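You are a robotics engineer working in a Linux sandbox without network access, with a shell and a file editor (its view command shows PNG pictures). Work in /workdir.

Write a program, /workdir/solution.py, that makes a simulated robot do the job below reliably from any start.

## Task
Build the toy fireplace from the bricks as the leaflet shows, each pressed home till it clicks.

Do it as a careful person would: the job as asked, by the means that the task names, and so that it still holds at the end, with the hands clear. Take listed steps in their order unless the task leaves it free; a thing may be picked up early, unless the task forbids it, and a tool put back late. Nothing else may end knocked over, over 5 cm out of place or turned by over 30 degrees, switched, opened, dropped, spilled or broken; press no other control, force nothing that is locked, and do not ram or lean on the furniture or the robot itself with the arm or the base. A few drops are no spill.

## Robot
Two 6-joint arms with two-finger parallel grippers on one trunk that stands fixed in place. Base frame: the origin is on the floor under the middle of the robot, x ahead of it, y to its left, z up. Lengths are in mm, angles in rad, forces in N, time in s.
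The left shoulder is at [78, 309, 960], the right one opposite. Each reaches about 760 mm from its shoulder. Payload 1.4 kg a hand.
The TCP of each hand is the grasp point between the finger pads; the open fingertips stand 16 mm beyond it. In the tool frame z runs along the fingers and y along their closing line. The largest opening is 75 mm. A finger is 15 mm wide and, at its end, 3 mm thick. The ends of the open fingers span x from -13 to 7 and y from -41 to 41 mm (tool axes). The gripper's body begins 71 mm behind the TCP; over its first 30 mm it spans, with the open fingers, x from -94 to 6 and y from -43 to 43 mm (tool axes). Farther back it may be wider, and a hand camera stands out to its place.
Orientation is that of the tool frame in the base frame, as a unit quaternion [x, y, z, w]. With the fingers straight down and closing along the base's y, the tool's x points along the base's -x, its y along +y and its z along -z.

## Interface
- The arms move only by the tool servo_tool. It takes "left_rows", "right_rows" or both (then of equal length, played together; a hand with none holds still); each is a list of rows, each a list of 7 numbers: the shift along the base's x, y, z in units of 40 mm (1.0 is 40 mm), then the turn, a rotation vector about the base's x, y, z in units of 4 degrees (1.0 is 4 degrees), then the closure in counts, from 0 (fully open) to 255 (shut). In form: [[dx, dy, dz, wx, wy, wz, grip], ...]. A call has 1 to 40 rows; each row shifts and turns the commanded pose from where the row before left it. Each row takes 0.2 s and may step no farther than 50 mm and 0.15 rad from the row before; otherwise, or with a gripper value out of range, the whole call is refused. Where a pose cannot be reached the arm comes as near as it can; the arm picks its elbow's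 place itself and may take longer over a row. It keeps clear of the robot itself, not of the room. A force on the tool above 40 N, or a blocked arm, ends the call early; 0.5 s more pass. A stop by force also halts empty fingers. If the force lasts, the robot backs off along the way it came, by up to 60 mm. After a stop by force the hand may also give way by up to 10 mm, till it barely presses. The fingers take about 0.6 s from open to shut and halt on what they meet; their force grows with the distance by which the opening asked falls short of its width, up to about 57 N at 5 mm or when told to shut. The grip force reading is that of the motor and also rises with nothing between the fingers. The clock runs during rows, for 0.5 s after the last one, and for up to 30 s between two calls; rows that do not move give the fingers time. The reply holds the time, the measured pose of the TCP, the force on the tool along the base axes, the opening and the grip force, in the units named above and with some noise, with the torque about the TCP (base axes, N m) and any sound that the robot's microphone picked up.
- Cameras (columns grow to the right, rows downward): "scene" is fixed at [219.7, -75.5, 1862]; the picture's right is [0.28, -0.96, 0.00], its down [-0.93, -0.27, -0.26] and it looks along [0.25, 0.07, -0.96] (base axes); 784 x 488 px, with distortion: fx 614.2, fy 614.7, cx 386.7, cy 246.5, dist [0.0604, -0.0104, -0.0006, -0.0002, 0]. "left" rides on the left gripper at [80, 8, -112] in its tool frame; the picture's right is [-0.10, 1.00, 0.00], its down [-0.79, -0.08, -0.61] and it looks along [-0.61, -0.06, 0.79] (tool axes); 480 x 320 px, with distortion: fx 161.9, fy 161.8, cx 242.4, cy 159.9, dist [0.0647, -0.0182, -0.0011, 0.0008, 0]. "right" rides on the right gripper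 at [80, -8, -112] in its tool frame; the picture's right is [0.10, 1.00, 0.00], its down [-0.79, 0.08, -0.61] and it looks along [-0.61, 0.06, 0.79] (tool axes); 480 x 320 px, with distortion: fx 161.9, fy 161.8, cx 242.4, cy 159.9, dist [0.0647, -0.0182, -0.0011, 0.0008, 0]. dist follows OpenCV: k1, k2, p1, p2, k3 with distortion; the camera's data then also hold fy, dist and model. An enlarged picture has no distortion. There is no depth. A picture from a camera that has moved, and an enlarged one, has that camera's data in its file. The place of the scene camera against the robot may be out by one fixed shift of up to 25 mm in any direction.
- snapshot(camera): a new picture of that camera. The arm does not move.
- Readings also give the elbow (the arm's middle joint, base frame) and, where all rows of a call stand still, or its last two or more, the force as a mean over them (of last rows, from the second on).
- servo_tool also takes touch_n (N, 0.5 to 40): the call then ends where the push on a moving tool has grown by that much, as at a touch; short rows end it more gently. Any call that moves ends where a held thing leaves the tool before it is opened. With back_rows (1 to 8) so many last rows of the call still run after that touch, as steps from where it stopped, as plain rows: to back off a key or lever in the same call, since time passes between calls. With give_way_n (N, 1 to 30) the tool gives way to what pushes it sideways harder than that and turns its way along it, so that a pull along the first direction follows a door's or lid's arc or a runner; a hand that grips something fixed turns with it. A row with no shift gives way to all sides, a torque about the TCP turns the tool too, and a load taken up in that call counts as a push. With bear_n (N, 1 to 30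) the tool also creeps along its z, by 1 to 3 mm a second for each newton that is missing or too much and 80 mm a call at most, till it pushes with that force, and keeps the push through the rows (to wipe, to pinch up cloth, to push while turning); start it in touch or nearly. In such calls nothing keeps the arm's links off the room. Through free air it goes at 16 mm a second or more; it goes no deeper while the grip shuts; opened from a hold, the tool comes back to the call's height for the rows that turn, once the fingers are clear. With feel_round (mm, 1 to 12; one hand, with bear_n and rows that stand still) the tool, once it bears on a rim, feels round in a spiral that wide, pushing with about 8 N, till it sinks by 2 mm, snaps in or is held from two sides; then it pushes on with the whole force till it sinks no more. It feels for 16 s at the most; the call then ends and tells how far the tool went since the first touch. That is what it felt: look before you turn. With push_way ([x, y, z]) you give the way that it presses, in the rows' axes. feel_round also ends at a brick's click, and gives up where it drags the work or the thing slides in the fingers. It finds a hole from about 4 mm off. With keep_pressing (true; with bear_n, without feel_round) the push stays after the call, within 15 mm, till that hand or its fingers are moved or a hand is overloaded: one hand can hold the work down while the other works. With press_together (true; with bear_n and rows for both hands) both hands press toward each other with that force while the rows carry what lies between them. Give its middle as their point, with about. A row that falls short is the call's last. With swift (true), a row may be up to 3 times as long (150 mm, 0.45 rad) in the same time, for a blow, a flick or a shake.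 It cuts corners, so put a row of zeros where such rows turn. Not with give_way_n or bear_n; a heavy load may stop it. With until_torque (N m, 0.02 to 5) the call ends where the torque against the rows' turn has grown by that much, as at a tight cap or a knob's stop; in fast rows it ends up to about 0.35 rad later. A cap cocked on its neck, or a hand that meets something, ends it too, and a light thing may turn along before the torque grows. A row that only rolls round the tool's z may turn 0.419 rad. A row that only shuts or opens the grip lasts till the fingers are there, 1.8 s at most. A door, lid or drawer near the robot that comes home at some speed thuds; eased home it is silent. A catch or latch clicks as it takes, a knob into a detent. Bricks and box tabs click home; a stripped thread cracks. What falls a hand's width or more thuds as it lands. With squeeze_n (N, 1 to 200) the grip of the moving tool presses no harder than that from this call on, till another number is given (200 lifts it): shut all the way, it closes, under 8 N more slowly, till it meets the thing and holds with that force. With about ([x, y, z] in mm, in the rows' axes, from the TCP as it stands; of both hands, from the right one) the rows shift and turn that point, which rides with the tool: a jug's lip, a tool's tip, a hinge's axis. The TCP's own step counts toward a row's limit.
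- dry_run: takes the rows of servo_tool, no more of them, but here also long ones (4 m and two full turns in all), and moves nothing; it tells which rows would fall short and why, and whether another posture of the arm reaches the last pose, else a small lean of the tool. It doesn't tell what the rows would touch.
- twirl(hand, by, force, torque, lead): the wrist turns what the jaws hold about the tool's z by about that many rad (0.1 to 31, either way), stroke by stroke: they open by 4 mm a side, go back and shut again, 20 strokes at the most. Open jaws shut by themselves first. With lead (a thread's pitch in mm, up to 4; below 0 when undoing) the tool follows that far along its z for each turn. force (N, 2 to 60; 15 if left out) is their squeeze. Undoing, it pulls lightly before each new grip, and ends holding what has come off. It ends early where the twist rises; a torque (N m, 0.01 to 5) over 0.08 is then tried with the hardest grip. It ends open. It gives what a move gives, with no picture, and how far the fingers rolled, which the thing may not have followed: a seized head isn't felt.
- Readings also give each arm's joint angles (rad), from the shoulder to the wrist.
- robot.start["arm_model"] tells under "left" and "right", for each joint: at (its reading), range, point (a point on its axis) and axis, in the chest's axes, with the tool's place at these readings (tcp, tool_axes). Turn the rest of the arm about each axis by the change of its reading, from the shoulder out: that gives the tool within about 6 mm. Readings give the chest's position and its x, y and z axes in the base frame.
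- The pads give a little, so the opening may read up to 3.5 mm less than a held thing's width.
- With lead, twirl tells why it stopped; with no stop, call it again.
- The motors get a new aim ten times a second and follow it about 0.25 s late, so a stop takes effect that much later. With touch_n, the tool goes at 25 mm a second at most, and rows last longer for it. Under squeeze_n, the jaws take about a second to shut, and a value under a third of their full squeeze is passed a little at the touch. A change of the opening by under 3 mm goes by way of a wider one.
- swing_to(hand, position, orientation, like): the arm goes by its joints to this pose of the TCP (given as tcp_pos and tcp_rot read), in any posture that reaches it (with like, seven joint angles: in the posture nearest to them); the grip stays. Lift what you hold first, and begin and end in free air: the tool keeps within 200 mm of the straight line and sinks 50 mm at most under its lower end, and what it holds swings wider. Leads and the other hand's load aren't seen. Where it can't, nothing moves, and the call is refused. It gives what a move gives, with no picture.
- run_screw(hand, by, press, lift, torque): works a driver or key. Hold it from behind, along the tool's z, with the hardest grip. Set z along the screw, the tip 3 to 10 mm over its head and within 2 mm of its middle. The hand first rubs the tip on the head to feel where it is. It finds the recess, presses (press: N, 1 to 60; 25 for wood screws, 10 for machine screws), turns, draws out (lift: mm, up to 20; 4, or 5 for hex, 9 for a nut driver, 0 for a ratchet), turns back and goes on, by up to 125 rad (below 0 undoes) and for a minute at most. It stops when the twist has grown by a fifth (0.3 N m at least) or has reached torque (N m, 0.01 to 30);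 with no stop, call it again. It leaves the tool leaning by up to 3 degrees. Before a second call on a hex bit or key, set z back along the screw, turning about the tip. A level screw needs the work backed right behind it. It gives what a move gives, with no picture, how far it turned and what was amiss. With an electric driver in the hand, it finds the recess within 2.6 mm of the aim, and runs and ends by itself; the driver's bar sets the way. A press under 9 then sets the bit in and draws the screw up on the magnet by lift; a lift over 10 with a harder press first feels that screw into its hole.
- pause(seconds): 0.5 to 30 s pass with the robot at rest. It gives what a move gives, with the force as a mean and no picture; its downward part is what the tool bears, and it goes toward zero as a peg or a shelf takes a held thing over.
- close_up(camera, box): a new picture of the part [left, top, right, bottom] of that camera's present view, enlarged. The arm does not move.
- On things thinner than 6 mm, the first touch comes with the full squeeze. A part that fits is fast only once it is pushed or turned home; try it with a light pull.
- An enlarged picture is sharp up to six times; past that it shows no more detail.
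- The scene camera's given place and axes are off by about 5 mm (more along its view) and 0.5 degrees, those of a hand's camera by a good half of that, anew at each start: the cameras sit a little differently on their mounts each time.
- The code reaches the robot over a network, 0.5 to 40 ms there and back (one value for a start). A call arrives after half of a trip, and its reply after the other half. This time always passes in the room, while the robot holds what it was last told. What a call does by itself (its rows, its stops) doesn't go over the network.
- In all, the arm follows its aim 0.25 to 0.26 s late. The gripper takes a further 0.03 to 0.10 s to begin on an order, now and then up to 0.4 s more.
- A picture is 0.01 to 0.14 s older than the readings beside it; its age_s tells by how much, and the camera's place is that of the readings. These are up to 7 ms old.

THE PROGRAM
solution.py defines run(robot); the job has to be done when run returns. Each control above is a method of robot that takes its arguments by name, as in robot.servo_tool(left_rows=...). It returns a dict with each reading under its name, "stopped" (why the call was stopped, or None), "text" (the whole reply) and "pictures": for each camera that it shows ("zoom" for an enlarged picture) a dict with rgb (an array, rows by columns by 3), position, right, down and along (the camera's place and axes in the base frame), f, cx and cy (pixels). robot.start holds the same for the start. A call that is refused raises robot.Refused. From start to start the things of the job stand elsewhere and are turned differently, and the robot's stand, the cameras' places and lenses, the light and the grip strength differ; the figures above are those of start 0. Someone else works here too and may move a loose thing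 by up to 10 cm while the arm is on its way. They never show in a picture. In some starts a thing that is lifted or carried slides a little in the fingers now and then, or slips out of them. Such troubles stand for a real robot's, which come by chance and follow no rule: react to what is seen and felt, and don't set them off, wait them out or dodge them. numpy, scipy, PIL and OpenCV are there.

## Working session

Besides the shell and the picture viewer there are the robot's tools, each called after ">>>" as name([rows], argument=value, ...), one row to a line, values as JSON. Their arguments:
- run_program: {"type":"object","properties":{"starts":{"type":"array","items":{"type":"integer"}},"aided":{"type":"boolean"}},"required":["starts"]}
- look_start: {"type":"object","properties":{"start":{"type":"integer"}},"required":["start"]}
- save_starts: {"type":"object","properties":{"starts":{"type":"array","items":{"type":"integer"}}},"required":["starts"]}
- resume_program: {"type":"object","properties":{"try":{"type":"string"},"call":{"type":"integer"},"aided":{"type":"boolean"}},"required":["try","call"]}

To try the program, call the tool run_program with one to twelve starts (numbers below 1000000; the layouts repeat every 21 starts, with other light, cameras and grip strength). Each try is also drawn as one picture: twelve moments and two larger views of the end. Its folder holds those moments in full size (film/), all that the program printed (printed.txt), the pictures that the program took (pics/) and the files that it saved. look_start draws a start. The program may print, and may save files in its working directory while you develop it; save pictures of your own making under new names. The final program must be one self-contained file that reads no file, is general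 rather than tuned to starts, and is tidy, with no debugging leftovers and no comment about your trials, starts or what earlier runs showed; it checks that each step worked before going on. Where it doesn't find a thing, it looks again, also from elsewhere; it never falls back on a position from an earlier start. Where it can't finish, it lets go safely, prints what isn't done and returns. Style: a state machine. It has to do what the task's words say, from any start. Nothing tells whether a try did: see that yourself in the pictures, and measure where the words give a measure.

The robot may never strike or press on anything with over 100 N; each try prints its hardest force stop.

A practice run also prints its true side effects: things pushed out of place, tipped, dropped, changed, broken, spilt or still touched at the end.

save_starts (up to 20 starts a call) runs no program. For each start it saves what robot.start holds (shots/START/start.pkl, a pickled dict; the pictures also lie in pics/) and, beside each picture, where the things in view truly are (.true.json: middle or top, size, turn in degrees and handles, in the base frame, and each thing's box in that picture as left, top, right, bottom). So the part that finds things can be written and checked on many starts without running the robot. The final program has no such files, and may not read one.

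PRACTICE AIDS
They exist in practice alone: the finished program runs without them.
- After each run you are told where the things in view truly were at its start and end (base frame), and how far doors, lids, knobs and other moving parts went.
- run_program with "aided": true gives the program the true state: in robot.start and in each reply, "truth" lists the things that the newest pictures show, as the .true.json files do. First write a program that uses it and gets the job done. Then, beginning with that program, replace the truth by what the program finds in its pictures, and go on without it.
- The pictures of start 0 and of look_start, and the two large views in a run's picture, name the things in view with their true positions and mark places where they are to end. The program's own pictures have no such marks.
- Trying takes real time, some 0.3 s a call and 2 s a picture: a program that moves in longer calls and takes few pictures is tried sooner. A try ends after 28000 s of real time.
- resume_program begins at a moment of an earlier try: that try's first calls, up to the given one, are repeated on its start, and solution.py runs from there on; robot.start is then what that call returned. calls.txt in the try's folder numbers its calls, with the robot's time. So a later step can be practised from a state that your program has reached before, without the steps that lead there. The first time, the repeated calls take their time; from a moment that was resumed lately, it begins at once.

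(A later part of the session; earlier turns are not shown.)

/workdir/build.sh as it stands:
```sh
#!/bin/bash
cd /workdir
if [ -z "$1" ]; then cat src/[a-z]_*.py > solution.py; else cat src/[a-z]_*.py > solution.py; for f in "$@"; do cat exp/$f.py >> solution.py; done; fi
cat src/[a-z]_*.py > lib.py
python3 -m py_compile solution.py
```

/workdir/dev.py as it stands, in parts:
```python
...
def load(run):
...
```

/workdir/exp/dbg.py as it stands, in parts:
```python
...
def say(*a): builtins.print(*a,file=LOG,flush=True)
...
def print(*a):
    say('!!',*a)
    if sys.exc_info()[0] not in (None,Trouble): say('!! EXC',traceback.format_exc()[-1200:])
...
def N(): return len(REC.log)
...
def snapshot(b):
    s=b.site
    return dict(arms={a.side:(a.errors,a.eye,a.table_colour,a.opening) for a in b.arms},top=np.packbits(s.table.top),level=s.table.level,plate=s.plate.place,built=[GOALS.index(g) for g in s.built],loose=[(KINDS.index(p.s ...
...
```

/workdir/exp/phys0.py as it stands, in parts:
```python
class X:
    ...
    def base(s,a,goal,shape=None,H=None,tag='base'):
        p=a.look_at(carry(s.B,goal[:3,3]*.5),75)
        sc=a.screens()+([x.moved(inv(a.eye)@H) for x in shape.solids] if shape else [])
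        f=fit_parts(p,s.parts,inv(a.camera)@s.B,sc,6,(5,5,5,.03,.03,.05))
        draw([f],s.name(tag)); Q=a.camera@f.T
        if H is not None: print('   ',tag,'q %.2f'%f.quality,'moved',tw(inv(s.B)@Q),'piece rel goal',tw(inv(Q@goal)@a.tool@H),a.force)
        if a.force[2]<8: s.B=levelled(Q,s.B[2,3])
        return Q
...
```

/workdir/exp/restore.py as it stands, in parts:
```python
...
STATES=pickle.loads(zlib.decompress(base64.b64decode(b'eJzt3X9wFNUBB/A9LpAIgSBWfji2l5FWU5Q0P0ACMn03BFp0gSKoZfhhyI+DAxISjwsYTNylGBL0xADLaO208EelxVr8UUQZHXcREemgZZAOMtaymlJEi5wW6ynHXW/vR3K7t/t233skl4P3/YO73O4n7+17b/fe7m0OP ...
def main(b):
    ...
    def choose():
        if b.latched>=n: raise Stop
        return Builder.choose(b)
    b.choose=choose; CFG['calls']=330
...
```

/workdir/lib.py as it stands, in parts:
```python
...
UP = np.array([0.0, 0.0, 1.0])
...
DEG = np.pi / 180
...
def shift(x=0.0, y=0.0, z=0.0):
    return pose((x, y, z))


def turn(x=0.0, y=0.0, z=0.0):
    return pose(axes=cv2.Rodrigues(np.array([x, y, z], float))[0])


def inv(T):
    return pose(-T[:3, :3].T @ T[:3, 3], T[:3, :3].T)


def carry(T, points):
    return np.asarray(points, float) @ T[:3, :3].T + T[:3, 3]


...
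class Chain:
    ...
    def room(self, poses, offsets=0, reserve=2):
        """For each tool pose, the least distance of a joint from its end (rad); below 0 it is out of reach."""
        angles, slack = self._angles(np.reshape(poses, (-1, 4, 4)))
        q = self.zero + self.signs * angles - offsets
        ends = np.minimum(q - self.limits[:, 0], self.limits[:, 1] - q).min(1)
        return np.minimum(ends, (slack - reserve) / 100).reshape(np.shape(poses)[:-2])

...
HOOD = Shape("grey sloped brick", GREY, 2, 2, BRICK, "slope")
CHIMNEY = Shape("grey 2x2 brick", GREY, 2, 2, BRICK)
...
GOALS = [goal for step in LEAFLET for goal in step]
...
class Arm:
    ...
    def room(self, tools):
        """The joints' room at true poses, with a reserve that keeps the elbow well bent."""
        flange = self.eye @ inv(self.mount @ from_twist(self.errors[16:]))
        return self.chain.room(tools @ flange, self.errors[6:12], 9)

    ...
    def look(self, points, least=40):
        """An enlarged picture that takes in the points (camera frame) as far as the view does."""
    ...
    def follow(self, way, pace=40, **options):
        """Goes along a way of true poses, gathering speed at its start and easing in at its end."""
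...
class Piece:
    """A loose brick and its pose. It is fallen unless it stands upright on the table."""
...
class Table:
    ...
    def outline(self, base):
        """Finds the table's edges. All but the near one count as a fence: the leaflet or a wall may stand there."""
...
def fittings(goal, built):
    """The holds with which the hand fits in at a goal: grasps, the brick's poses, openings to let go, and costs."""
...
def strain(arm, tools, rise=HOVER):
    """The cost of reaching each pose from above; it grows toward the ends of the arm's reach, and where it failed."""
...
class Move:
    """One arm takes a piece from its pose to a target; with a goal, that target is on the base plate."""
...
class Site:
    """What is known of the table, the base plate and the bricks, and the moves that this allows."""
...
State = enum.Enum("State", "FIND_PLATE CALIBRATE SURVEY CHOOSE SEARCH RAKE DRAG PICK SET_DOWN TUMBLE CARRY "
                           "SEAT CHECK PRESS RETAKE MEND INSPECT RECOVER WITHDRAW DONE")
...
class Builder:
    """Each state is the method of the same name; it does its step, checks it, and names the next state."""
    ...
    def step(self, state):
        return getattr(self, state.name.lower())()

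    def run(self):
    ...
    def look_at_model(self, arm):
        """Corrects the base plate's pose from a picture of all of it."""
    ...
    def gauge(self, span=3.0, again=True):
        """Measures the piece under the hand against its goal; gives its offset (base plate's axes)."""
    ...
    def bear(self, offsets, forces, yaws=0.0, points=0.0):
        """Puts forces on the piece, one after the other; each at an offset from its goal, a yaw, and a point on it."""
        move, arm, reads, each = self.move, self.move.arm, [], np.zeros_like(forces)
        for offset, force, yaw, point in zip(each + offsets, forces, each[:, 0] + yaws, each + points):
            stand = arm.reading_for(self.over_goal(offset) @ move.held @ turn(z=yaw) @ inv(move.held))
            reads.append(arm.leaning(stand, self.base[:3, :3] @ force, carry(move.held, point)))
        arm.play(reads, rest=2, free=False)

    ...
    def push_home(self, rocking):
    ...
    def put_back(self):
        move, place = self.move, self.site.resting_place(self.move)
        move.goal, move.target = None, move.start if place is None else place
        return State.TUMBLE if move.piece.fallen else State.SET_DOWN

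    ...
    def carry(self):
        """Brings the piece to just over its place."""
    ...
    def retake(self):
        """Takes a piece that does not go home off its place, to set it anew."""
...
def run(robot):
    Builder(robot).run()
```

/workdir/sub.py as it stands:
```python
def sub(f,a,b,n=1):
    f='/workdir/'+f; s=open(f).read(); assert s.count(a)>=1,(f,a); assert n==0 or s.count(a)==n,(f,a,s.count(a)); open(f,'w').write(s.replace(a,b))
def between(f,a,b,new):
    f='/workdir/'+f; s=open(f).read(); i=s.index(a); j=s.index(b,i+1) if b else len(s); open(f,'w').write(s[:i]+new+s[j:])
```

>>> resume_program(try="041_start2002", call=913)

```text
start 2002: the program ran to its end; ended at 1681 s after 131 calls; force stops 0; side effects: none; picture: runs/042_start2002/film.png
truly, at the start (base frame, mm): green base plate middle [549.0, 90.0, 745.0], turned -93.0 degrees; black one-by-four brick middle [383.0, 31.0, 752.0], turned 164.0 degrees; black one-by-four brick middle [551.0, -290.0, 752.0], turned 30.0 degrees; orange two-by-two sloped brick middle [481.0, -250.0, 752.0], turned 97.0 degrees; beige two-by-three building plate middle [471.0, 269.0, 745.0], turned 63.0 degrees; beige two-by-three building plate middle [337.0, -331.0, 745.0], turned -134.0 degrees; red two-by-two brick middle [600.0, 376.0, 752.0], turned -94.0 degrees; red two-by-two brick middle [311.0, -2.0, 752.0], turned 109.0 degrees; red two-by-two brick middle [388.0, 290.0, 752.0], turned -92.0 degrees; red two-by-two brick middle [403.0, -165.0, 752.0], turned 92.0 degrees; white two-by-six arch brick middle [331.0, -219.0, 752.0], turned -104.0 degrees; white one-by-two brick middle [399.0, -80.0, 752.0], turned -165.0 degrees; white one-by-two brick middle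 [395.0, 413.0, 752.0], turned -9.0 degrees; brown two-by-four building plate middle [510.0, 443.0, 745.0], turned -4.0 degrees; brown two-by-four building plate middle [391.0, 158.0, 745.0], turned 52.0 degrees; grey two-by-two sloped brick middle [428.0, -441.0, 752.0], turned -167.0 degrees
truly, at the end (base frame, mm): green base plate middle [490.0, 141.0, 745.0], turned -94.0 degrees; black one-by-four brick middle [530.0, 139.0, 758.0], turned -94.0 degrees; black one-by-four brick middle [530.0, 139.0, 777.0], turned 86.0 degrees; orange two-by-two sloped brick middle [506.0, 140.0, 758.0], turned 176.0 degrees; beige two-by-three building plate middle [476.0, 166.0, 752.0], turned 86.0 degrees; beige two-by-three building plate middle [473.0, 118.0, 752.0], turned 86.0 degrees; red two-by-two brick middle [509.0, 188.0, 777.0], turned 176.0 degrees; red two-by-two brick middle [503.0, 92.0, 758.0], turned 86.0 degrees; red two-by-two brick middle [509.0, 188.0, 758.0], turned -4.0 degrees; red two-by-two brick middle [503.0, 92.0, 777.0], turned -94.0 degrees; white two-by-six arch brick middle [506.0, 140.0, 796.0], turned -94.0 degrees; white one-by-two brick middle [510.0, 196.0, 796.0], turned -4.0 degrees; white one-by-two brick middle [503.0, 84.0, 796.0], turned 176.0 degrees; brown two-by-four building plate middle [504.0, 108.0, 809.0], turned 86.0 degrees; brown two-by-four building plate middle [508.0, 172.0, 809.0], turned -93.0 degrees; grey two-by-two sloped brick middle [505.0, 124.0, 822.0], turned -93.0 degrees
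built 19 latched 18 finished False calls 131 real 231
```

```bash
cd /workdir; grep -E '#####|PUSH|play|!!|nudge' runs/042_start2002/log.txt | cut -c1-150; grep -B1 'PUSH.*False' runs/042_start2002/log.txt | grep gauge | cut -c1-100
```

```text
##### 1 grey 2x2 brick [0.0 16.0 113.0] 13 30 2
    11 PUSH 30 False 18
    13 PUSH 30 True 18
##### 16 grey 2x2 brick [8.0 16.0 113.0] 13 30 6
    25 PUSH 30 False 18
    27 PUSH 30 True 18
##### 30 grey 2x2 brick [-8.0 16.0 113.0] 13 30 8
    39 PUSH 30 False 18
    41 PUSH 30 True 18
##### 44 brown 2x4 plate [-56.0 24.0 74.6] 0 28 9
    54 PUSH 28 False 18
    56 PUSH 28 True 18
##### 59 brown 2x4 plate [56.0 24.0 74.6] 0 28 1
    68 PUSH 28 False 18
    70 PUSH 28 True 18
##### 73 grey 2x2 brick [0.0 24.0 113.0] 13 30 2
    82 PUSH 30 False 18
    84 PUSH 30 True 18
##### 87 grey 2x2 brick [0.0 8.0 113.0] 13 30 2
    97 PUSH 30 False 18
    99 PUSH 30 True 18
##### 102 grey 2x2 brick [8.0 16.0 113.0] 13 36 6
    111 PUSH 36 False 18
    113 PUSH 36 True 18
##### 116 grey 2x2 brick [-8.0 16.0 113.0] 13 36 8
    126 PUSH 36 False 18
    128 PUSH 36 True 18
    10 gauge [0.80 0.74 0.77] [0.03 0.08 0.73] [0.1 -0.7 -0.4] [483.0 137.7 743.9] -93.8
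    24 gauge [0.79 0.76 0.77] [0.21 0.22 0.01] [0.5 -0.3 0.0] [482.9 139.3 744.1] -93.6
    38 gauge [0.79 0.72 0.72] [-0.02 0.14 0.56] [0.4 -0.2 -0.4] [483.3 140.0 744.3] -93.6
    53 gauge [0.80 0.50 0.84] [0.34 -0.06 0.53] [0.1 -0.6 0.3] [483.2 141.4 743.8] -93.5
    67 gauge [0.76 1.00 0.00] [0.63 -0.93 0.25] [0.1 0.2 0.1] [482.9 139.3 744.3] -93.7
    81 gauge [0.78 0.30 0.76] [0.11 -0.37 0.17] [0.5 0.1 0.1] [482.9 139.8 744.2] -93.5
    96 gauge [0.79 0.57 0.61] [0.14 0.14 -0.34] [-0.6 -0.0 -0.1] [482.0 138.5 743.8] -93.7
    110 gauge [0.84 0.83 0.84] [0.12 0.05 0.62] [0.6 0.6 -0.1] [483.0 140.6 744.2] -93.4
    125 gauge [0.84 0.87 0.87] [-0.02 0.05 0.25] [0.4 0.5 0.0] [482.6 141.2 743.9] -93.5
```

```bash
cd /workdir && grep -l "heard: pop, click" runs/0*/log.txt | while read f; do echo "== $f"; grep -B4 -A5 "heard: pop, click" $f | cut -c1-90; done | head -60
cat > exp/probe2.py <<'E'
def probe(b):
    S=STATES[str(REC.start['arm_model']['right']['at'])]
    for a in b.arms: a.errors,a.eye,a.table_colour,a.opening=S['arms'][a.side]; a.opening=a.width
    s=b.site=Site(b.arms,S['plate']); s.table.top=np.unpackbits(S['top']).reshape(s.table.top.shape); s.table.outline(S['plate'])
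    s.built=list(GOALS); b.base,b.plate_lost=S['plate'],False; b.sounds+=['click']*18; b.latched_before=b.latched
    arm=b.arms[1]; b.out={arm}
    def T(tag):
        t=REC.log[-1][2].get('truth') or []
        say('T',tag,len(t),' '.join('%s:%s/%d-%d/t%d/y%d'%(x['name'][:3],x['centre'],*x['foot_top_z'],x['tilt'],x['yaw']) for x in t if x['centre'][2]>815 and 'leaf' not in x['name']))
    b.look_at_model(arm); T('model')
    for z in (112,100,85):
        arm.look(carry(inv(arm.camera)@b.base,[(0,16,z)]),2); T('tight%d'%z)
    t0=arm.tool
    for k in range(1,14):
        try:
            t=shift(z=25)@t0@turn(y=k*5*DEG)
            if arm.room(t)<.03: break
            arm.follow([t]); REC.snapshot(camera='left'); T('tilt%d'%k)
        except Trouble as e: print(e); break
    arm.follow([shift(z=25)@t0])
    chim=[g for g in GOALS if g.shape is CHIMNEY][0]
    piece=Piece(chim.shape,s.plate.place@chim.place); s.built.remove(chim); s.loose.append(piece)
    opts=[(c+strain(arm,b.base@p@g.tool,40),g,p,r) for g,p,r,c in fittings(chim,frozenset(s.built))]
    _,g,p,r=min(opts,key=lambda o:o[0])
    m=b.move=Move(arm,piece,g,piece.place,50,p,r,chim); m.placed=True
    try: b.retake()
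    except Trouble as e: print(e)
    say('latched',b.latched)
CFG['main']=probe
E
./build.sh rec dbg cfg starts restore probe2
```

```text
== runs/019_start1/log.txt
    562 gauge [0.90 0.79] [-0.55 -0.24 4.47] [-0.1 0.2 -0.1] F 4 [532.9 -255.7 735.6] 12.8
    563 nudge [0.27 0.17 0.00] 0.3
    564 gauge [0.90 0.79] [0.35 -0.02 2.92] [0.2 -0.0 0.1] F 5 [533.8 -255.6 735.8] 12.5 H
    565 push 15 ['click']
    play 566 right ['heard: pop, click']
568 SEAT -> CHECK
    569 gauge [0.89 0.86 0.86] [0.10 -0.05 0.36] [-0.0 0.2 -0.2] F -1 [534.7 -255.5 737.3]
569 CHECK -> CHOOSE
569 CHOOSE -> PICK
===== 15 grey sloped brick right spin 0 tilt 10 [0.0 0.0 8.7] [316 -347 -26] GOAL
== runs/036_start68/log.txt
    669 gauge [0.90 0.87] [-0.02 0.74 4.47] [0.1 -0.1 -0.0] [454.0 -209.9 743.8] 175.5 H [
    670 nudge [0.03 -0.32 0.00] 0.3
    671 gauge [0.90 0.86] [-0.47 -0.05 3.08] [-0.2 -0.1 -0.0] [454.1 -209.3 743.8] 175.6 H
    672 push 16 ['click']
    play 673 right ['heard: pop, click']
675 SEAT -> CHECK
    676 gauge [0.90 0.86 0.88] [-0.12 -0.04 0.78] [0.0 0.2 -0.0] [453.3 -208.6 744.6] 175.
676 CHECK -> CHOOSE
676 CHOOSE -> PICK
===== 16 grey 2x2 brick right spin 0 tilt 0 [0.0 0.0 9.5] [459 -365 -24] GOAL
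== runs/038_start85/log.txt
    660 gauge [0.88 0.79 0.79] [0.45 0.05 2.77] [-0.1 -0.0 -0.0] [512.9 -264.5 737.3] 12.0
    661 push 14 []
    662 gauge [0.87 0.81] [0.36 0.07 -0.00] [0.1 -0.0 0.0] [512.8 -265.0 736.9] 12.0 H [-0
    663 rock 15 ['click']
    play 664 right ['heard: pop, click']
    play 665 right ['heard: pop']
666 SEAT -> CHECK
    667 gauge [0.87 0.85 0.86] [0.15 -0.06 0.18] [-0.2 0.0 -0.2] [514.0 -263.8 738.5] 12.1
667 CHECK -> PRESS
    669 gauge [0.89 0.87 0.90] [0.12 -0.03 0.18] [-0.1 0.3 -0.2] [513.9 -263.6 738.0] 12.1
== runs/041_start2002/log.txt
    843 gauge [0.84 0.84] [-0.12 0.31 8.62] [0.2 0.3 0.0] [483.5 139.8 744.7] -93.5 H [0.4
    845 gauge [0.85 0.87] [-0.10 -0.00 3.46] [-0.1 -0.1 0.1] [483.1 141.0 744.0] -93.5 H [
    846 push 18 []
    847 gauge [0.84 0.86] [0.05 0.04 0.51] [0.2 -0.3 -0.1] [483.1 141.4 743.6] -93.5 H [0.
    play 848 left ['heard: pop, click']
    848 rock 18 []
    849 gauge [0.83 0.87] [0.11 0.05 0.60] [0.4 -0.2 -0.2] [482.5 142.1 743.3] -93.4 H [0.
852 SEAT -> CHECK
    853 gauge [0.83 0.87 0.88] [0.14 0.03 0.59] [0.3 -0.1 -0.0] [483.8 140.3 745.0] -93.5
853 CHECK -> PRESS
```

>>> resume_program(try="041_start2002", call=913, aided=true)

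```text
start 2002: the program ran to its end; ended at 1462 s after 5 calls; force stops 0; side effects: none; picture: runs/043_start2002/film.png
truly, at the start (base frame, mm): green base plate middle [549.0, 90.0, 745.0], turned -93.0 degrees; black one-by-four brick middle [383.0, 31.0, 752.0], turned 164.0 degrees; black one-by-four brick middle [551.0, -290.0, 752.0], turned 30.0 degrees; orange two-by-two sloped brick middle [481.0, -250.0, 752.0], turned 97.0 degrees; beige two-by-three building plate middle [471.0, 269.0, 745.0], turned 63.0 degrees; beige two-by-three building plate middle [337.0, -331.0, 745.0], turned -134.0 degrees; red two-by-two brick middle [600.0, 376.0, 752.0], turned -94.0 degrees; red two-by-two brick middle [311.0, -2.0, 752.0], turned 109.0 degrees; red two-by-two brick middle [388.0, 290.0, 752.0], turned -92.0 degrees; red two-by-two brick middle [403.0, -165.0, 752.0], turned 92.0 degrees; white two-by-six arch brick middle [331.0, -219.0, 752.0], turned -104.0 degrees; white one-by-two brick middle [399.0, -80.0, 752.0], turned -165.0 degrees; white one-by-two brick middle [395.0, 413.0, 752.0], turned -9.0 degrees; brown two-by-four building plate middle [510.0, 443.0, 745.0], turned -4.0 degrees; brown two-by-four building plate middle [391.0, 158.0, 745.0], turned 52.0 degrees; grey two-by-two sloped brick middle [428.0, -441.0, 752.0], turned -167.0 degrees
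truly, at the end (base frame, mm): green base plate middle [491.0, 141.0, 745.0], turned -94.0 degrees; black one-by-four brick middle [531.0, 139.0, 758.0], turned -94.0 degrees; black one-by-four brick middle [531.0, 139.0, 777.0], turned 86.0 degrees; orange two-by-two sloped brick middle [507.0, 140.0, 758.0], turned 176.0 degrees; beige two-by-three building plate middle [476.0, 166.0, 752.0], turned 86.0 degrees; beige two-by-three building plate middle [473.0, 118.0, 752.0], turned 86.0 degrees; red two-by-two brick middle [510.0, 188.0, 777.0], turned 176.0 degrees; red two-by-two brick middle [504.0, 92.0, 758.0], turned 86.0 degrees; red two-by-two brick middle [510.0, 188.0, 758.0], turned -4.0 degrees; red two-by-two brick middle [504.0, 92.0, 777.0], turned -94.0 degrees; white two-by-six arch brick middle [507.0, 140.0, 797.0], turned -94.0 degrees; white one-by-two brick middle [510.0, 196.0, 797.0], turned -4.0 degrees; white one-by-two brick middle [503.0, 84.0, 797.0], turned 176.0 degrees; brown two-by-four building plate middle [505.0, 108.0, 809.0], turned 86.0 degrees; brown two-by-four building plate middle [509.0, 172.0, 809.0], turned -94.0 degrees; grey two-by-two sloped brick middle [506.0, 124.0, 822.0], turned -94.0 degrees
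Traceback (most recent call last):
  File "solution.py", line 2584, in run
    try: CFG.get('main',Builder.run)(b)
         ~~~~~~~~~~~~~~~~~~~~~~~~~~~^^^
  File "solution.py", line 2653, in probe
    arm.follow([shift(z=25)@t0])
    ~~~~~~~~~~^^^^^^^^^^^^^^^^^^
  File "solution.py", line 861, in follow
    self.play([self.reading_for(tool) for tool in poses], **options)
    ~~~~~~~~~^^^^^^^^^^^^^^^^^^^^^^^^^^^^^^^^^^^^^^^^^^^^^^^^^^^^^^^
  File "solution.py", line 2534, in new
    r=old(self,*a,**k); return r
  File "solution.py", line 846, in play
    raise Trouble(reply["stopped"] or f"the {self.side} arm fell short")
<run_path>.Trouble: the left arm fell short

built 19 latched 18 finished False calls 5 real 5
```

```bash
cd /workdir && head -12 runs/043_start2002/log.txt | cut -c1-260; sed -i 's/t=shift(z=25)@t0@turn(y=k\*5\*DEG)/t=shift(x=-3*k)@t0@turn(y=-k*6*DEG)/; s/arm.follow(\[shift(z=25)@t0\])/arm.follow([t0])/' exp/probe2.py; ./py - <<'E'
from dev import *
st,L=load('043_start2002'); print(st['left_tcp_pos'],st['left_tcp_rot'],st['left_joint angles'])
print(Rotation.from_quat(st['left_tcp_rot']).as_matrix().round(2))
E
```

```text
    1 model [0.75] [483.6 139.2 745.2] -93.7
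T model 16 gre:[506.0, 124.0, 822.0]/810-834/t0/y-94
T tight112 16 gre:[506.0, 124.0, 822.0]/810-834/t0/y-94
T tight100 16 gre:[506.0, 124.0, 822.0]/810-834/t0/y-94
T tight85 16 gre:[506.0, 124.0, 822.0]/810-834/t0/y-94
    play 5 left ['left hand out of reach, approached as far as the arm can: row 2 (row 2: joint 4 at its end (1 is at the shoulder); short by 9.0 mm and 0.035 rad)']
[507.4, 134.1, 890.6] [0.721, 0.693, 0.014, -0.007] [0.45, 1.004, 0.0, 0.696, 1.445, 1.6, -1.161]
[[ 0.04  1.    0.01]
 [ 1.   -0.04  0.03]
 [ 0.03  0.01 -1.  ]]
```

```bash
cd /workdir && sed -i 's/t=shift(x=-3\*k)@t0@turn(y=-k\*6\*DEG)/t=shift(x=-40-6*k,y=-50-8*k,z=-5)@t0/' exp/probe2.py && sed -i 's/arm.follow(\[t0\])/arm.follow([shift(x=-10)@t0])/' exp/probe2.py && ./build.sh rec dbg cfg starts restore probe2
```

```text
(no output)
```

>>> resume_program(try="041_start2002", call=913, aided=true)

```text
start 2002: the program ran to its end; ended at 1497 s after 42 calls; force stops 0; side effects: toy fireplace is still touched; picture: runs/044_start2002/film.png
truly, at the start (base frame, mm): green base plate middle [549.0, 90.0, 745.0], turned -93.0 degrees; black one-by-four brick middle [383.0, 31.0, 752.0], turned 164.0 degrees; black one-by-four brick middle [551.0, -290.0, 752.0], turned 30.0 degrees; orange two-by-two sloped brick middle [481.0, -250.0, 752.0], turned 97.0 degrees; beige two-by-three building plate middle [471.0, 269.0, 745.0], turned 63.0 degrees; beige two-by-three building plate middle [337.0, -331.0, 745.0], turned -134.0 degrees; red two-by-two brick middle [600.0, 376.0, 752.0], turned -94.0 degrees; red two-by-two brick middle [311.0, -2.0, 752.0], turned 109.0 degrees; red two-by-two brick middle [388.0, 290.0, 752.0], turned -92.0 degrees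; red two-by-two brick middle [403.0, -165.0, 752.0], turned 92.0 degrees; white two-by-six arch brick middle [331.0, -219.0, 752.0], turned -104.0 degrees; white one-by-two brick middle [399.0, -80.0, 752.0], turned -165.0 degrees; white one-by-two brick middle [395.0, 413.0, 752.0], turned -9.0 degrees; brown two-by-four building plate middle [510.0, 443.0, 745.0], turned -4.0 degrees; brown two-by-four building plate middle [391.0, 158.0, 745.0], turned 52.0 degrees; grey two-by-two sloped brick middle [428.0, -441.0, 752.0], turned -167.0 degrees
truly, at the end (base frame, mm): green base plate middle [490.0, 142.0, 745.0], turned -93.0 degrees; black one-by-four brick middle [530.0, 140.0, 758.0], turned -93.0 degrees; black one-by-four brick middle [530.0, 140.0, 777.0], turned 87.0 degrees; orange two-by-two sloped brick middle [506.0, 141.0, 758.0], turned 177.0 degrees; beige two-by-three building plate middle [476.0, 167.0, 752.0], turned 87.0 degrees; beige two-by-three building plate middle [473.0, 119.0, 752.0], turned 87.0 degrees; red two-by-two brick middle [509.0, 189.0, 777.0], turned 177.0 degrees; red two-by-two brick middle [503.0, 93.0, 758.0], turned 87.0 degrees; red two-by-two brick middle [509.0, 189.0, 758.0], turned -3.0 degrees; red two-by-two brick middle [503.0, 93.0, 777.0], turned -94.0 degrees; white two-by-six arch brick middle [507.0, 141.0, 797.0], turned -93.0 degrees; white one-by-two brick middle [510.0, 197.0, 797.0], turned -4.0 degrees; white one-by-two brick middle [503.0, 85.0, 797.0], turned 177.0 degrees; brown two-by-four building plate middle [505.0, 109.0, 809.0], turned 87.0 degrees; brown two-by-four building plate middle [509.0, 173.0, 809.0], turned -93.0 degrees; grey two-by-two sloped brick middle [506.0, 125.0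, 822.0], turned -93.0 degrees
built 18 latched 18 finished False calls 42 real 43
```

```bash
cd /workdir && cut -c1-260 runs/044_start2002/log.txt | tail -n +5
```

```text
T tight85 16 gre:[506.0, 124.0, 822.0]/810-834/t0/y-94
T tilt1 16 gre:[506.0, 124.0, 822.0]/810-834/t0/y-94 gre:[508.0, 156.0, 822.0]/810-834/t0/y86
T tilt2 16 gre:[506.0, 124.0, 822.0]/810-834/t0/y-94 gre:[508.0, 156.0, 822.0]/810-834/t0/y86
T tilt3 16 gre:[506.0, 124.0, 822.0]/810-834/t0/y-94 gre:[508.0, 156.0, 822.0]/810-834/t0/y86
T tilt4 16 gre:[506.0, 124.0, 822.0]/810-834/t0/y-94 gre:[508.0, 156.0, 822.0]/810-834/t0/y86
T tilt5 16 gre:[506.0, 124.0, 822.0]/810-834/t0/y-94 gre:[508.0, 156.0, 822.0]/810-834/t0/y86
T tilt6 16 gre:[506.0, 124.0, 822.0]/810-834/t0/y-94 gre:[508.0, 156.0, 822.0]/810-834/t0/y86
T tilt7 16 gre:[506.0, 124.0, 822.0]/810-834/t0/y-94 gre:[508.0, 156.0, 822.0]/810-834/t0/y86
T tilt8 16 gre:[506.0, 124.0, 822.0]/810-834/t0/y-94 gre:[508.0, 156.0, 822.0]/810-834/t0/y86
T tilt9 16 gre:[506.0, 124.0, 822.0]/810-834/t0/y-94 gre:[508.0, 156.0, 822.0]/810-834/t0/y86
T tilt10 16 gre:[506.0, 124.0, 822.0]/810-834/t0/y-94 gre:[508.0, 156.0, 822.0]/810-834/t0/y86
T tilt11 16 gre:[506.0, 124.0, 822.0]/810-834/t0/y-94 gre:[508.0, 156.0, 822.0]/810-834/t0/y86
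T tilt12 16 gre:[506.0, 124.0, 822.0]/810-834/t0/y-94 gre:[508.0, 156.0, 822.0]/810-834/t0/y86
T tilt13 16 gre:[506.0, 124.0, 822.0]/810-834/t0/y-94 gre:[508.0, 156.0, 822.0]/810-834/t0/y86
    33 model [0.72] [483.3 139.6 744.5] -93.5
    35 model [0.70] [483.7 140.2 745.1] -93.4
    39 gauge [0.82 0.43 0.83] [0.07 0.13 0.59] [0.6 0.6 -0.3] [484.4 140.2 746.7] -93.4 H [-0.3 -0.3 -3.3 -0.5 -0.6 -0.2]
    41 gauge [0.82 0.84] [0.07 0.14 0.69] [0.7 0.7 -0.3] [485.1 140.8 751.1] -93.3 H [-0.2 -0.3 -3.3 -0.5 -0.6 -0.3]
42 RETAKE -> None
!! the grey 2x2 brick clings to the studs
latched 18
```

```bash
cd /workdir && cat > exp/probe3.py <<'E'
def probe(b):
    S=STATES[str(REC.start['arm_model']['right']['at'])]
    for a in b.arms: a.errors,a.eye,a.table_colour,a.opening=S['arms'][a.side]; a.opening=a.width
    s=b.site=Site(b.arms,S['plate']); s.table.top=np.unpackbits(S['top']).reshape(s.table.top.shape); s.table.outline(S['plate'])
    s.built=list(GOALS); b.base,b.plate_lost=S['plate'],False; b.sounds+=['click']*18; b.latched_before=b.latched
    arm=b.arms[1]; b.out={arm}
    b.look_at_model(arm)
    chim=[g for g in GOALS if g.shape is CHIMNEY][0]
    piece=Piece(chim.shape,s.plate.place@chim.place); s.built.remove(chim); s.loose.append(piece)
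    for g in [g for g in GOALS if g.shape is HOOD]: s.built.remove(g); s.built.append(g)
    opts=[(c+strain(arm,b.base@p@g.tool,40),g,p,r) for g,p,r,c in fittings(chim,frozenset(s.built))]
    _,g,p,r=min(opts,key=lambda o:o[0])
    m=b.move=Move(arm,piece,g,piece.place,50,p,r,chim); m.placed=True
    def lift_off():
        b.gauge()
        for lever in (20,-20,30,-30,40,-40,50,-50,60,-60):
            f=np.r_[4,8,12,12,12,12,12,12,8,4,0]; pts=np.zeros((11,3)); 
            pts[:]=np.r_[0,0,0,.3,.6,1,1,.5,0,0,0][:,None]*lever*(inv(p)[:3,0])
            b.bear(0*UP,-f[:,None]*UP,points=pts); say('   ',N(),'PRY',lever,b.latched,b.sounds[18:])
            b.gauge()
            if b.latched!=18: break
        b.lift_off=lambda: Builder.lift_off(b)
        b.lift_off()
    b.lift_off=lift_off
    b.retake()
    b.step(b.put_back())
    for g in GOALS:
        if g.shape is not HOOD: b.mendings[g]=2
        else: b.mendings[g]=1
    b.find_plate=lambda: State.CHOOSE
    CFG['calls']=140
    b.run()
CFG['main']=probe
E
./build.sh rec dbg cfg starts restore probe3
```

```text
(no output)
```

>>> resume_program(try="041_start2002", call=913, aided=true)

```text
start 2002: the program ran to its end; ended at 1494 s after 21 calls; force stops 0; side effects: toy fireplace is still touched; picture: runs/045_start2002/film.png
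truly, at the start (base frame, mm): green base plate middle [549.0, 90.0, 745.0], turned -93.0 degrees; black one-by-four brick middle [383.0, 31.0, 752.0], turned 164.0 degrees; black one-by-four brick middle [551.0, -290.0, 752.0], turned 30.0 degrees; orange two-by-two sloped brick middle [481.0, -250.0, 752.0], turned 97.0 degrees; beige two-by-three building plate middle [471.0, 269.0, 745.0], turned 63.0 degrees; beige two-by-three building plate middle [337.0, -331.0, 745.0], turned -134.0 degrees; red two-by-two brick middle [600.0, 376.0, 752.0], turned -94.0 degrees; red two-by-two brick middle [311.0, -2.0, 752.0], turned 109.0 degrees; red two-by-two brick middle [388.0, 290.0, 752.0], turned -92.0 degrees; red two-by-two brick middle [403.0, -165.0, 752.0], turned 92.0 degrees; white two-by-six arch brick middle [331.0, -219.0, 752.0], turned -104.0 degrees; white one-by-two brick middle [399.0, -80.0, 752.0], turned -165.0 degrees; white one-by-two brick middle [395.0, 413.0, 752.0], turned -9.0 degrees; brown two-by-four building plate middle [510.0, 443.0, 745.0], turned -4.0 degrees; brown two-by-four building plate middle [391.0, 158.0, 745.0], turned 52.0 degrees; grey two-by-two sloped brick middle [428.0, -441.0, 752.0], turned -167.0 degrees
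truly, at the end (base frame, mm): green base plate middle [490.0, 141.0, 746.0], turned -93.0 degrees; black one-by-four brick middle [530.0, 139.0, 758.0], turned -93.0 degrees; black one-by-four brick middle [530.0, 139.0, 777.0], turned 87.0 degrees; orange two-by-two sloped brick middle [506.0, 141.0, 758.0], turned 177.0 degrees; beige two-by-three building plate middle [476.0, 166.0, 752.0], turned 87.0 degrees; beige two-by-three building plate middle [473.0, 118.0, 752.0], turned 87.0 degrees; red two-by-two brick middle [509.0, 188.0, 778.0], turned 177.0 degrees; red two-by-two brick middle [503.0, 93.0, 758.0], turned 87.0 degrees; red two-by-two brick middle [509.0, 188.0, 758.0], turned -3.0 degrees; red two-by-two brick middle [504.0, 93.0, 778.0], turned -94.0 degrees; white two-by-six arch brick middle [507.0, 140.0, 797.0], turned -93.0 degrees; white one-by-two brick middle [510.0, 196.0, 797.0], turned -4.0 degrees; white one-by-two brick middle [503.0, 85.0, 797.0], turned 177.0 degrees; brown two-by-four building plate middle [505.0, 108.0, 810.0], turned 87.0 degrees; brown two-by-four building plate middle [509.0, 172.0, 810.0], turned -93.0 degrees; grey two-by-two sloped brick middle [506.0, 124.0, 822.0], turned -93.0 degrees
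Traceback (most recent call last):
  File "solution.py", line 2584, in run
    try: CFG.get('main',Builder.run)(b)
         ~~~~~~~~~~~~~~~~~~~~~~~~~~~^^^
  File "solution.py", line 2658, in probe
    b.retake()
    ~~~~~~~~^^
  File "solution.py", line 2534, in new
    r=old(self,*a,**k); return r
  File "solution.py", line 2403, in retake
    self.lift_off()
    ~~~~~~~~~~~~~^^
  File "solution.py", line 2656, in lift_off
    b.lift_off()
    ~~~~~~~~~~^^
  File "solution.py", line 2655, in <lambda>
    b.lift_off=lambda: Builder.lift_off(b)
                       ~~~~~~~~~~~~~~~~^^^
  File "solution.py", line 2052, in lift_off
    raise Trouble(f"the {move.piece.shape.name} clings to the studs")
<run_path>.Trouble: the grey 2x2 brick clings to the studs

built 18 latched 17 finished False calls 21 real 55
```

```bash
cd /workdir && cut -c1-130 runs/045_start2002/log.txt | grep -v sight | head -90
```

```text
    1 model [0.75] [483.6 139.2 745.2] -93.7
    3 model [0.70] [484.1 140.6 745.0] -93.4
    5 model [0.71] [483.6 140.3 744.9] -93.5
    8 gauge [0.82 0.37 0.83] [0.01 0.15 0.35] [0.5 0.7 -0.2] [484.1 139.1 744.7] -93.5 H [-1.2 -0.3 -3.4 -0.6 -0.5 -0.2]
    9 PRY 20 18 []
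    10 gauge [0.82 0.82] [0.19 0.12 0.86] [0.5 0.2 -0.3] [483.9 139.2 744.1] -93.5 H [-1.3 -0.3 -3.3 -0.7 -0.4 -0.3]
    11 PRY -20 18 []
    12 gauge [0.81 0.82] [0.27 0.13 1.04] [0.5 0.1 -0.3] [483.6 138.7 744.1] -93.6 H [-1.4 -0.3 -3.2 -0.6 -0.4 -0.3]
    13 PRY 30 18 []
    14 gauge [0.81 0.82] [0.20 0.15 0.93] [0.5 0.2 -0.4] [483.8 139.5 744.0] -93.4 H [-1.3 -0.3 -3.3 -0.7 -0.5 -0.3]
    play 15 left ['heard: pop']
    15 PRY -30 17 ['pop']
    16 gauge [0.81 0.82] [0.24 0.18 0.97] [0.4 -0.2 -0.2] [483.7 139.0 744.2] -93.4 H [-1.3 -0.3 -3.4 -0.7 -0.4 -0.3]
    18 gauge [0.81 0.83] [0.25 0.17 0.96] [0.4 -0.3 -0.2] [483.1 139.1 747.7] -93.5 H [-1.3 -0.3 -3.4 -0.7 -0.3 -0.3]
    20 gauge [0.81 0.83] [0.32 0.14 1.19] [0.5 -0.3 -0.2] [483.5 139.4 750.3] -93.4 H [-1.3 -0.3 -3.5 -0.7 -0.3 -0.3]
21 RETAKE -> None
```

```bash
cd /workdir && ./py - <<'E'
from sub import sub
sub('exp/probe3.py',"for lever in (20,-20,30,-30,40,-40,50,-50,60,-60):","for lever in (-32,0,36,0,-42,0,45,0,-50,50,-60,60,0):\n            if not lever:\n                b.push_home(False); b.gauge(); b.push_home(True); b.gauge(); continue")
sub('exp/probe3.py',"            if b.latched!=18: break\n","        raise Stop\n")
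E
./build.sh rec dbg cfg starts restore probe3
```

```text
(no output)
```

>>> resume_program(try="041_start2002", call=913)

```text
start 2002: the program ran to its end; ended at 1553 s after 44 calls; force stops 0; side effects: toy fireplace is still touched; picture: runs/046_start2002/film.png
truly, at the start (base frame, mm): green base plate middle [549.0, 90.0, 745.0], turned -93.0 degrees; black one-by-four brick middle [383.0, 31.0, 752.0], turned 164.0 degrees; black one-by-four brick middle [551.0, -290.0, 752.0], turned 30.0 degrees; orange two-by-two sloped brick middle [481.0, -250.0, 752.0], turned 97.0 degrees; beige two-by-three building plate middle [471.0, 269.0, 745.0], turned 63.0 degrees; beige two-by-three building plate middle [337.0, -331.0, 745.0], turned -134.0 degrees; red two-by-two brick middle [600.0, 376.0, 752.0], turned -94.0 degrees; red two-by-two brick middle [311.0, -2.0, 752.0], turned 109.0 degrees; red two-by-two brick middle [388.0, 290.0, 752.0], turned -92.0 degrees; red two-by-two brick middle [403.0, -165.0, 752.0], turned 92.0 degrees; white two-by-six arch brick middle [331.0, -219.0, 752.0], turned -104.0 degrees; white one-by-two brick middle [399.0, -80.0, 752.0], turned -165.0 degrees; white one-by-two brick middle [395.0, 413.0, 752.0], turned -9.0 degrees; brown two-by-four building plate middle [510.0, 443.0, 745.0], turned -4.0 degrees; brown two-by-four building plate middle [391.0, 158.0, 745.0], turned 52.0 degrees; grey two-by-two sloped brick middle [428.0, -441.0, 752.0], turned -167.0 degrees
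truly, at the end (base frame, mm): green base plate middle [492.0, 141.0, 745.0], turned -93.0 degrees; black one-by-four brick middle [532.0, 139.0, 758.0], turned -93.0 degrees; black one-by-four brick middle [532.0, 139.0, 777.0], turned 87.0 degrees; orange two-by-two sloped brick middle [508.0, 140.0, 758.0], turned 177.0 degrees; beige two-by-three building plate middle [477.0, 166.0, 752.0], turned 87.0 degrees; beige two-by-three building plate middle [474.0, 118.0, 752.0], turned 87.0 degrees; red two-by-two brick middle [511.0, 188.0, 777.0], turned 177.0 degrees; red two-by-two brick middle [505.0, 92.0, 758.0], turned 87.0 degrees; red two-by-two brick middle [510.0, 188.0, 758.0], turned -3.0 degrees; red two-by-two brick middle [505.0, 92.0, 777.0], turned -93.0 degrees; white two-by-six arch brick middle [508.0, 140.0, 797.0], turned -93.0 degrees; white one-by-two brick middle [511.0, 196.0, 797.0], turned -3.0 degrees; white one-by-two brick middle [505.0, 84.0, 797.0], turned 177.0 degrees; brown two-by-four building plate middle [507.0, 108.0, 809.0], turned 87.0 degrees; brown two-by-four building plate middle [510.0, 172.0, 809.0], turned -93.0 degrees; grey two-by-two sloped brick middle [508.0, 124.0, 822.0], turned -93.0 degrees
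built 18 latched 14 finished False calls 44 real 167
```

```bash
cd /workdir && cut -c1-100 runs/046_start2002/log.txt | grep -v sight | head -90
```

```text
    1 model [0.75] [483.6 139.2 745.2] -93.7
    3 model [0.71] [484.0 140.3 745.1] -93.5
    5 model [0.71] [483.6 140.1 744.7] -93.5
    8 gauge [0.82 0.45 0.83] [0.07 0.08 0.48] [0.4 0.8 -0.2] [483.8 139.6 745.0] -93.5 H [-1.0 -0.2 
    play 9 left ['heard: pop, pop']
    9 PRY -32 16 ['pop', 'pop']
    10 gauge [0.81 0.83] [0.34 0.10 1.32] [0.0 -0.3 -0.2] [483.6 139.6 744.0] -93.5 H [-1.1 -0.2 -2.
    play 11 left ['heard: click, pop']
    11 push 16 []
    12 gauge [0.81 0.83] [0.36 0.08 1.25] [0.1 -0.2 -0.2] [482.7 139.9 743.3] -93.6 H [-1.1 -0.2 -2.
    13 rock 17 []
    14 gauge [0.82 0.83] [0.17 0.07 0.71] [0.3 0.2 -0.2] [482.9 140.3 743.1] -93.4 H [-1.0 -0.3 -2.7
    15 PRY 36 17 ['pop', 'pop', 'click', 'pop', 'click']
    16 gauge [0.81 0.82] [0.21 0.12 0.89] [0.4 0.0 -0.1] [483.9 140.4 744.1] -93.2 H [-1.0 -0.3 -2.7
    17 push 17 []
    18 gauge [0.81 0.81] [0.26 0.12 0.95] [0.2 -0.1 -0.1] [483.0 141.0 743.3] -93.4 H [-1.0 -0.3 -2.
    19 rock 17 []
    20 gauge [0.81 0.82] [0.19 0.07 0.66] [0.1 0.2 -0.1] [483.2 141.1 743.2] -93.3 H [-0.8 -0.4 -2.8
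    play 21 left ['heard: pop, pop']
    21 PRY -42 15 ['pop', 'pop', 'click', 'pop', 'click', 'pop', 'pop']
    22 gauge [0.81 0.82] [0.24 0.14 0.90] [-0.0 -0.7 0.2] [483.5 139.5 744.1] -93.4 H [-0.8 -0.3 -2.
    23 push 16 []
    24 gauge [0.81 0.82] [0.22 0.09 0.86] [0.2 -0.0 0.0] [483.1 139.9 743.3] -93.4 H [-0.8 -0.4 -2.8
    25 rock 16 []
    26 gauge [0.81 0.81] [0.13 0.15 0.83] [-0.1 0.2 -0.1] [482.4 139.7 743.2] -93.5 H [-0.7 -0.4 -2.
    27 PRY 45 16 ['pop', 'pop', 'click', 'pop', 'click', 'pop', 'pop', 'click']
    28 gauge [0.81 0.82] [0.09 0.17 0.67] [0.2 0.4 -0.1] [483.4 138.9 743.7] -93.4 H [-0.6 -0.4 -2.8
    29 push 16 []
    30 gauge [0.81 0.82] [0.13 0.23 0.86] [0.0 0.3 -0.3] [483.6 140.4 743.1] -93.3 H [-0.7 -0.4 -2.7
    31 rock 16 []
    32 gauge [0.81 0.83] [0.13 0.19 0.78] [0.3 0.2 -0.2] [483.4 141.0 743.1] -93.3 H [-0.6 -0.5 -2.8
    play 33 left ['heard: pop']
    33 PRY -50 15 ['pop', 'pop', 'click', 'pop', 'click', 'pop', 'pop', 'click', 'pop']
    34 gauge [0.80 0.83] [0.22 0.26 0.90] [0.2 -0.4 0.0] [483.4 139.5 744.0] -93.3 H [-0.7 -0.5 -2.8
    35 PRY 50 16 ['pop', 'pop', 'click', 'pop', 'click', 'pop', 'pop', 'click', 'pop', 'click']
    36 gauge [0.80 0.84] [0.16 0.22 0.96] [-0.2 0.4 -0.2] [484.2 138.9 744.1] -93.2 H [-0.6 -0.5 -2.
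    play 37 left ['heard: pop, pop, pop']
    37 PRY -60 13 ['pop', 'pop', 'click', 'pop', 'click', 'pop', 'pop', 'click', 'pop', 'click', 'po
    38 gauge [0.79 0.83] [0.25 0.22 1.19] [-0.1 -0.4 0.0] [483.8 138.8 744.0] -93.3 H [-0.6 -0.4 -2.
    39 PRY 60 14 ['pop', 'pop', 'click', 'pop', 'click', 'pop', 'pop', 'click', 'pop', 'click', 'pop
    40 gauge [0.79 0.84] [0.13 0.24 0.83] [0.2 0.3 -0.2] [483.9 138.8 743.8] -93.3 H [-0.6 -0.5 -2.8
    41 push 14 []
    42 gauge [0.79 0.84] [0.17 0.26 0.89] [0.1 0.2 -0.2] [483.3 139.5 743.3] -93.3 H [-0.6 -0.5 -2.7
    43 rock 14 []
    44 gauge [0.78 0.84] [0.21 0.26 1.04] [0.1 0.3 -0.1] [483.3 139.5 743.2] -93.3 H [-0.5 -0.5 -2.7
44 RETAKE -> None
```

```bash
cd /workdir && sed -n '/^def intrusion/,/^$/p' src/*.py; sed -n '/^def site_of/,$p' dev.py; sed -n '/^class Piece/,/^class Table/p' src/e_table.py | head -40; grep -n "def cells" -A6 src/e_table.py; grep -n "def outline" -A28 src/e_table.py; grep "def snapshot" -A3 exp/dbg.py | cut -c200-500
```

```text
def intrusion(tools):
    """How far the hand's body reaches into the space that is kept free before the robot's trunk."""
    rear = (tools[..., 0, :3] @ np.vstack([PALM.corners, BOOM.corners]).T).min(-1) + tools[..., 0, 3]
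    return np.maximum(TRUNK_FRONT - rear, 0)

def site_of(st,S):
    A=[Arm(types.SimpleNamespace(start=st),h,[]) for h in ('right','left')]
    for a in A: a.errors,a.eye,a.table_colour,a.opening=S['arms'][a.side]
    s=Site(A,S['plate']); s.table=Table(S['level']); s.table.top=np.unpackbits(S['top']).reshape(s.table.top.shape); s.table.outline(S['plate'])
    s.built=[GOALS[k] for k in S['built']]; s.loose=[Piece(KINDS[k],p,lean_of(p)>.01 or p[2,3]>S['level']+5) for k,p in S['loose']]
    return s
class Piece:
    """A loose brick and its pose. It is fallen unless it stands upright on the table."""

    def __init__(self, shape, place, fallen=False):
        self.shape, self.place, self.fallen, self.failures = shape, place, fallen, 0

    @property
    def middle(self):
        return carry(self.place, self.shape.middle)


class Table:
136:    def cells(self, points):
137-        cells = carry(np.linalg.inv(self.frame), points)[..., :2].round().astype(int)
138-        cells = np.clip(cells, 0, np.array(self.SIZE) - 1)
139-        return cells[..., 1], cells[..., 0]
140-
141-
142-def find_studs(picture, T, span, screens):
121:    def outline(self, base):
122-        """Finds the table's edges. All but the near one count as a fence: the leaflet or a wall may stand there."""
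123-        corners = carry(np.linalg.inv(self.frame) @ base, BASE.corners * 1.3)[:, :2].astype(np.int32)
124-        cv2.fillConvexPoly(self.top, cv2.convexHull(corners), 1)
125-        top = cv2.morphologyEx(self.top, cv2.MORPH_CLOSE, disc(40 / self.CELL))
126-        labels = cv2.connectedComponents(top)[1]
127-        top = (labels == labels[tuple(corners.mean(0).astype(int)[::-1])]).astype(np.uint8)
128-        self.inset = cv2.distanceTransform(top, cv2.DIST_L2, 5) * self.CELL
129-        soft = cv2.GaussianBlur(top.astype(np.float32), (0, 0), 8)
130-        rim = top > cv2.erode(top, disc(1))
131-        outward = -unit(np.stack(np.gradient(soft)[::-1] + (0 * soft,), -1)[rim])
132-        far = np.flatnonzero(outward[:, 0] > -0.5)[::3]
133-        self.fence = np.vstack([self.places(rim)[far] + height * (UP + 0.2 * outward[far] * (1, 0, 0))
134-                                for height in (5, 25, 50, 80, 110, 140, 170, 200, 230)])
135-
136-    def cells(self, points):
137-        cells = carry(np.linalg.inv(self.frame), points)[..., :2].round().astype(int)
138-        cells = np.clip(cells, 0, np.array(self.SIZE) - 1)
139-        return cells[..., 1], cells[..., 0]
140-
141-
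142-def find_studs(picture, T, span, screens):
143-    """The tops of the upright studs round the pose T (camera frame), in groups that lie on one grid."""
144-    outline = Outline(picture, np.vstack([ring_samples(0 * UP, r, 16) for r in (STUD_BORE, STUD_RADIUS)]))
145-    finds = outline.search(T, span, max(norm(T[:3, 3]) / picture.f, span / 110), count=60)
146-    finds = [outline.refine(find, (2, 2), (2, 2, 1e-3, 1e-4, 1e-4, 1e-4)) for find in finds]
147-    hidden, studs = silhouette(picture, screens), []
148-    for support, stud in sorted(((outline.support(find).mean(), find[:3, 3]) for find in finds), key=lambda s: -s[0]):
149-        pixel = picture.project(stud)


ose=[(KINDS.index(p.shape),p.place) for p in s.loose])
```

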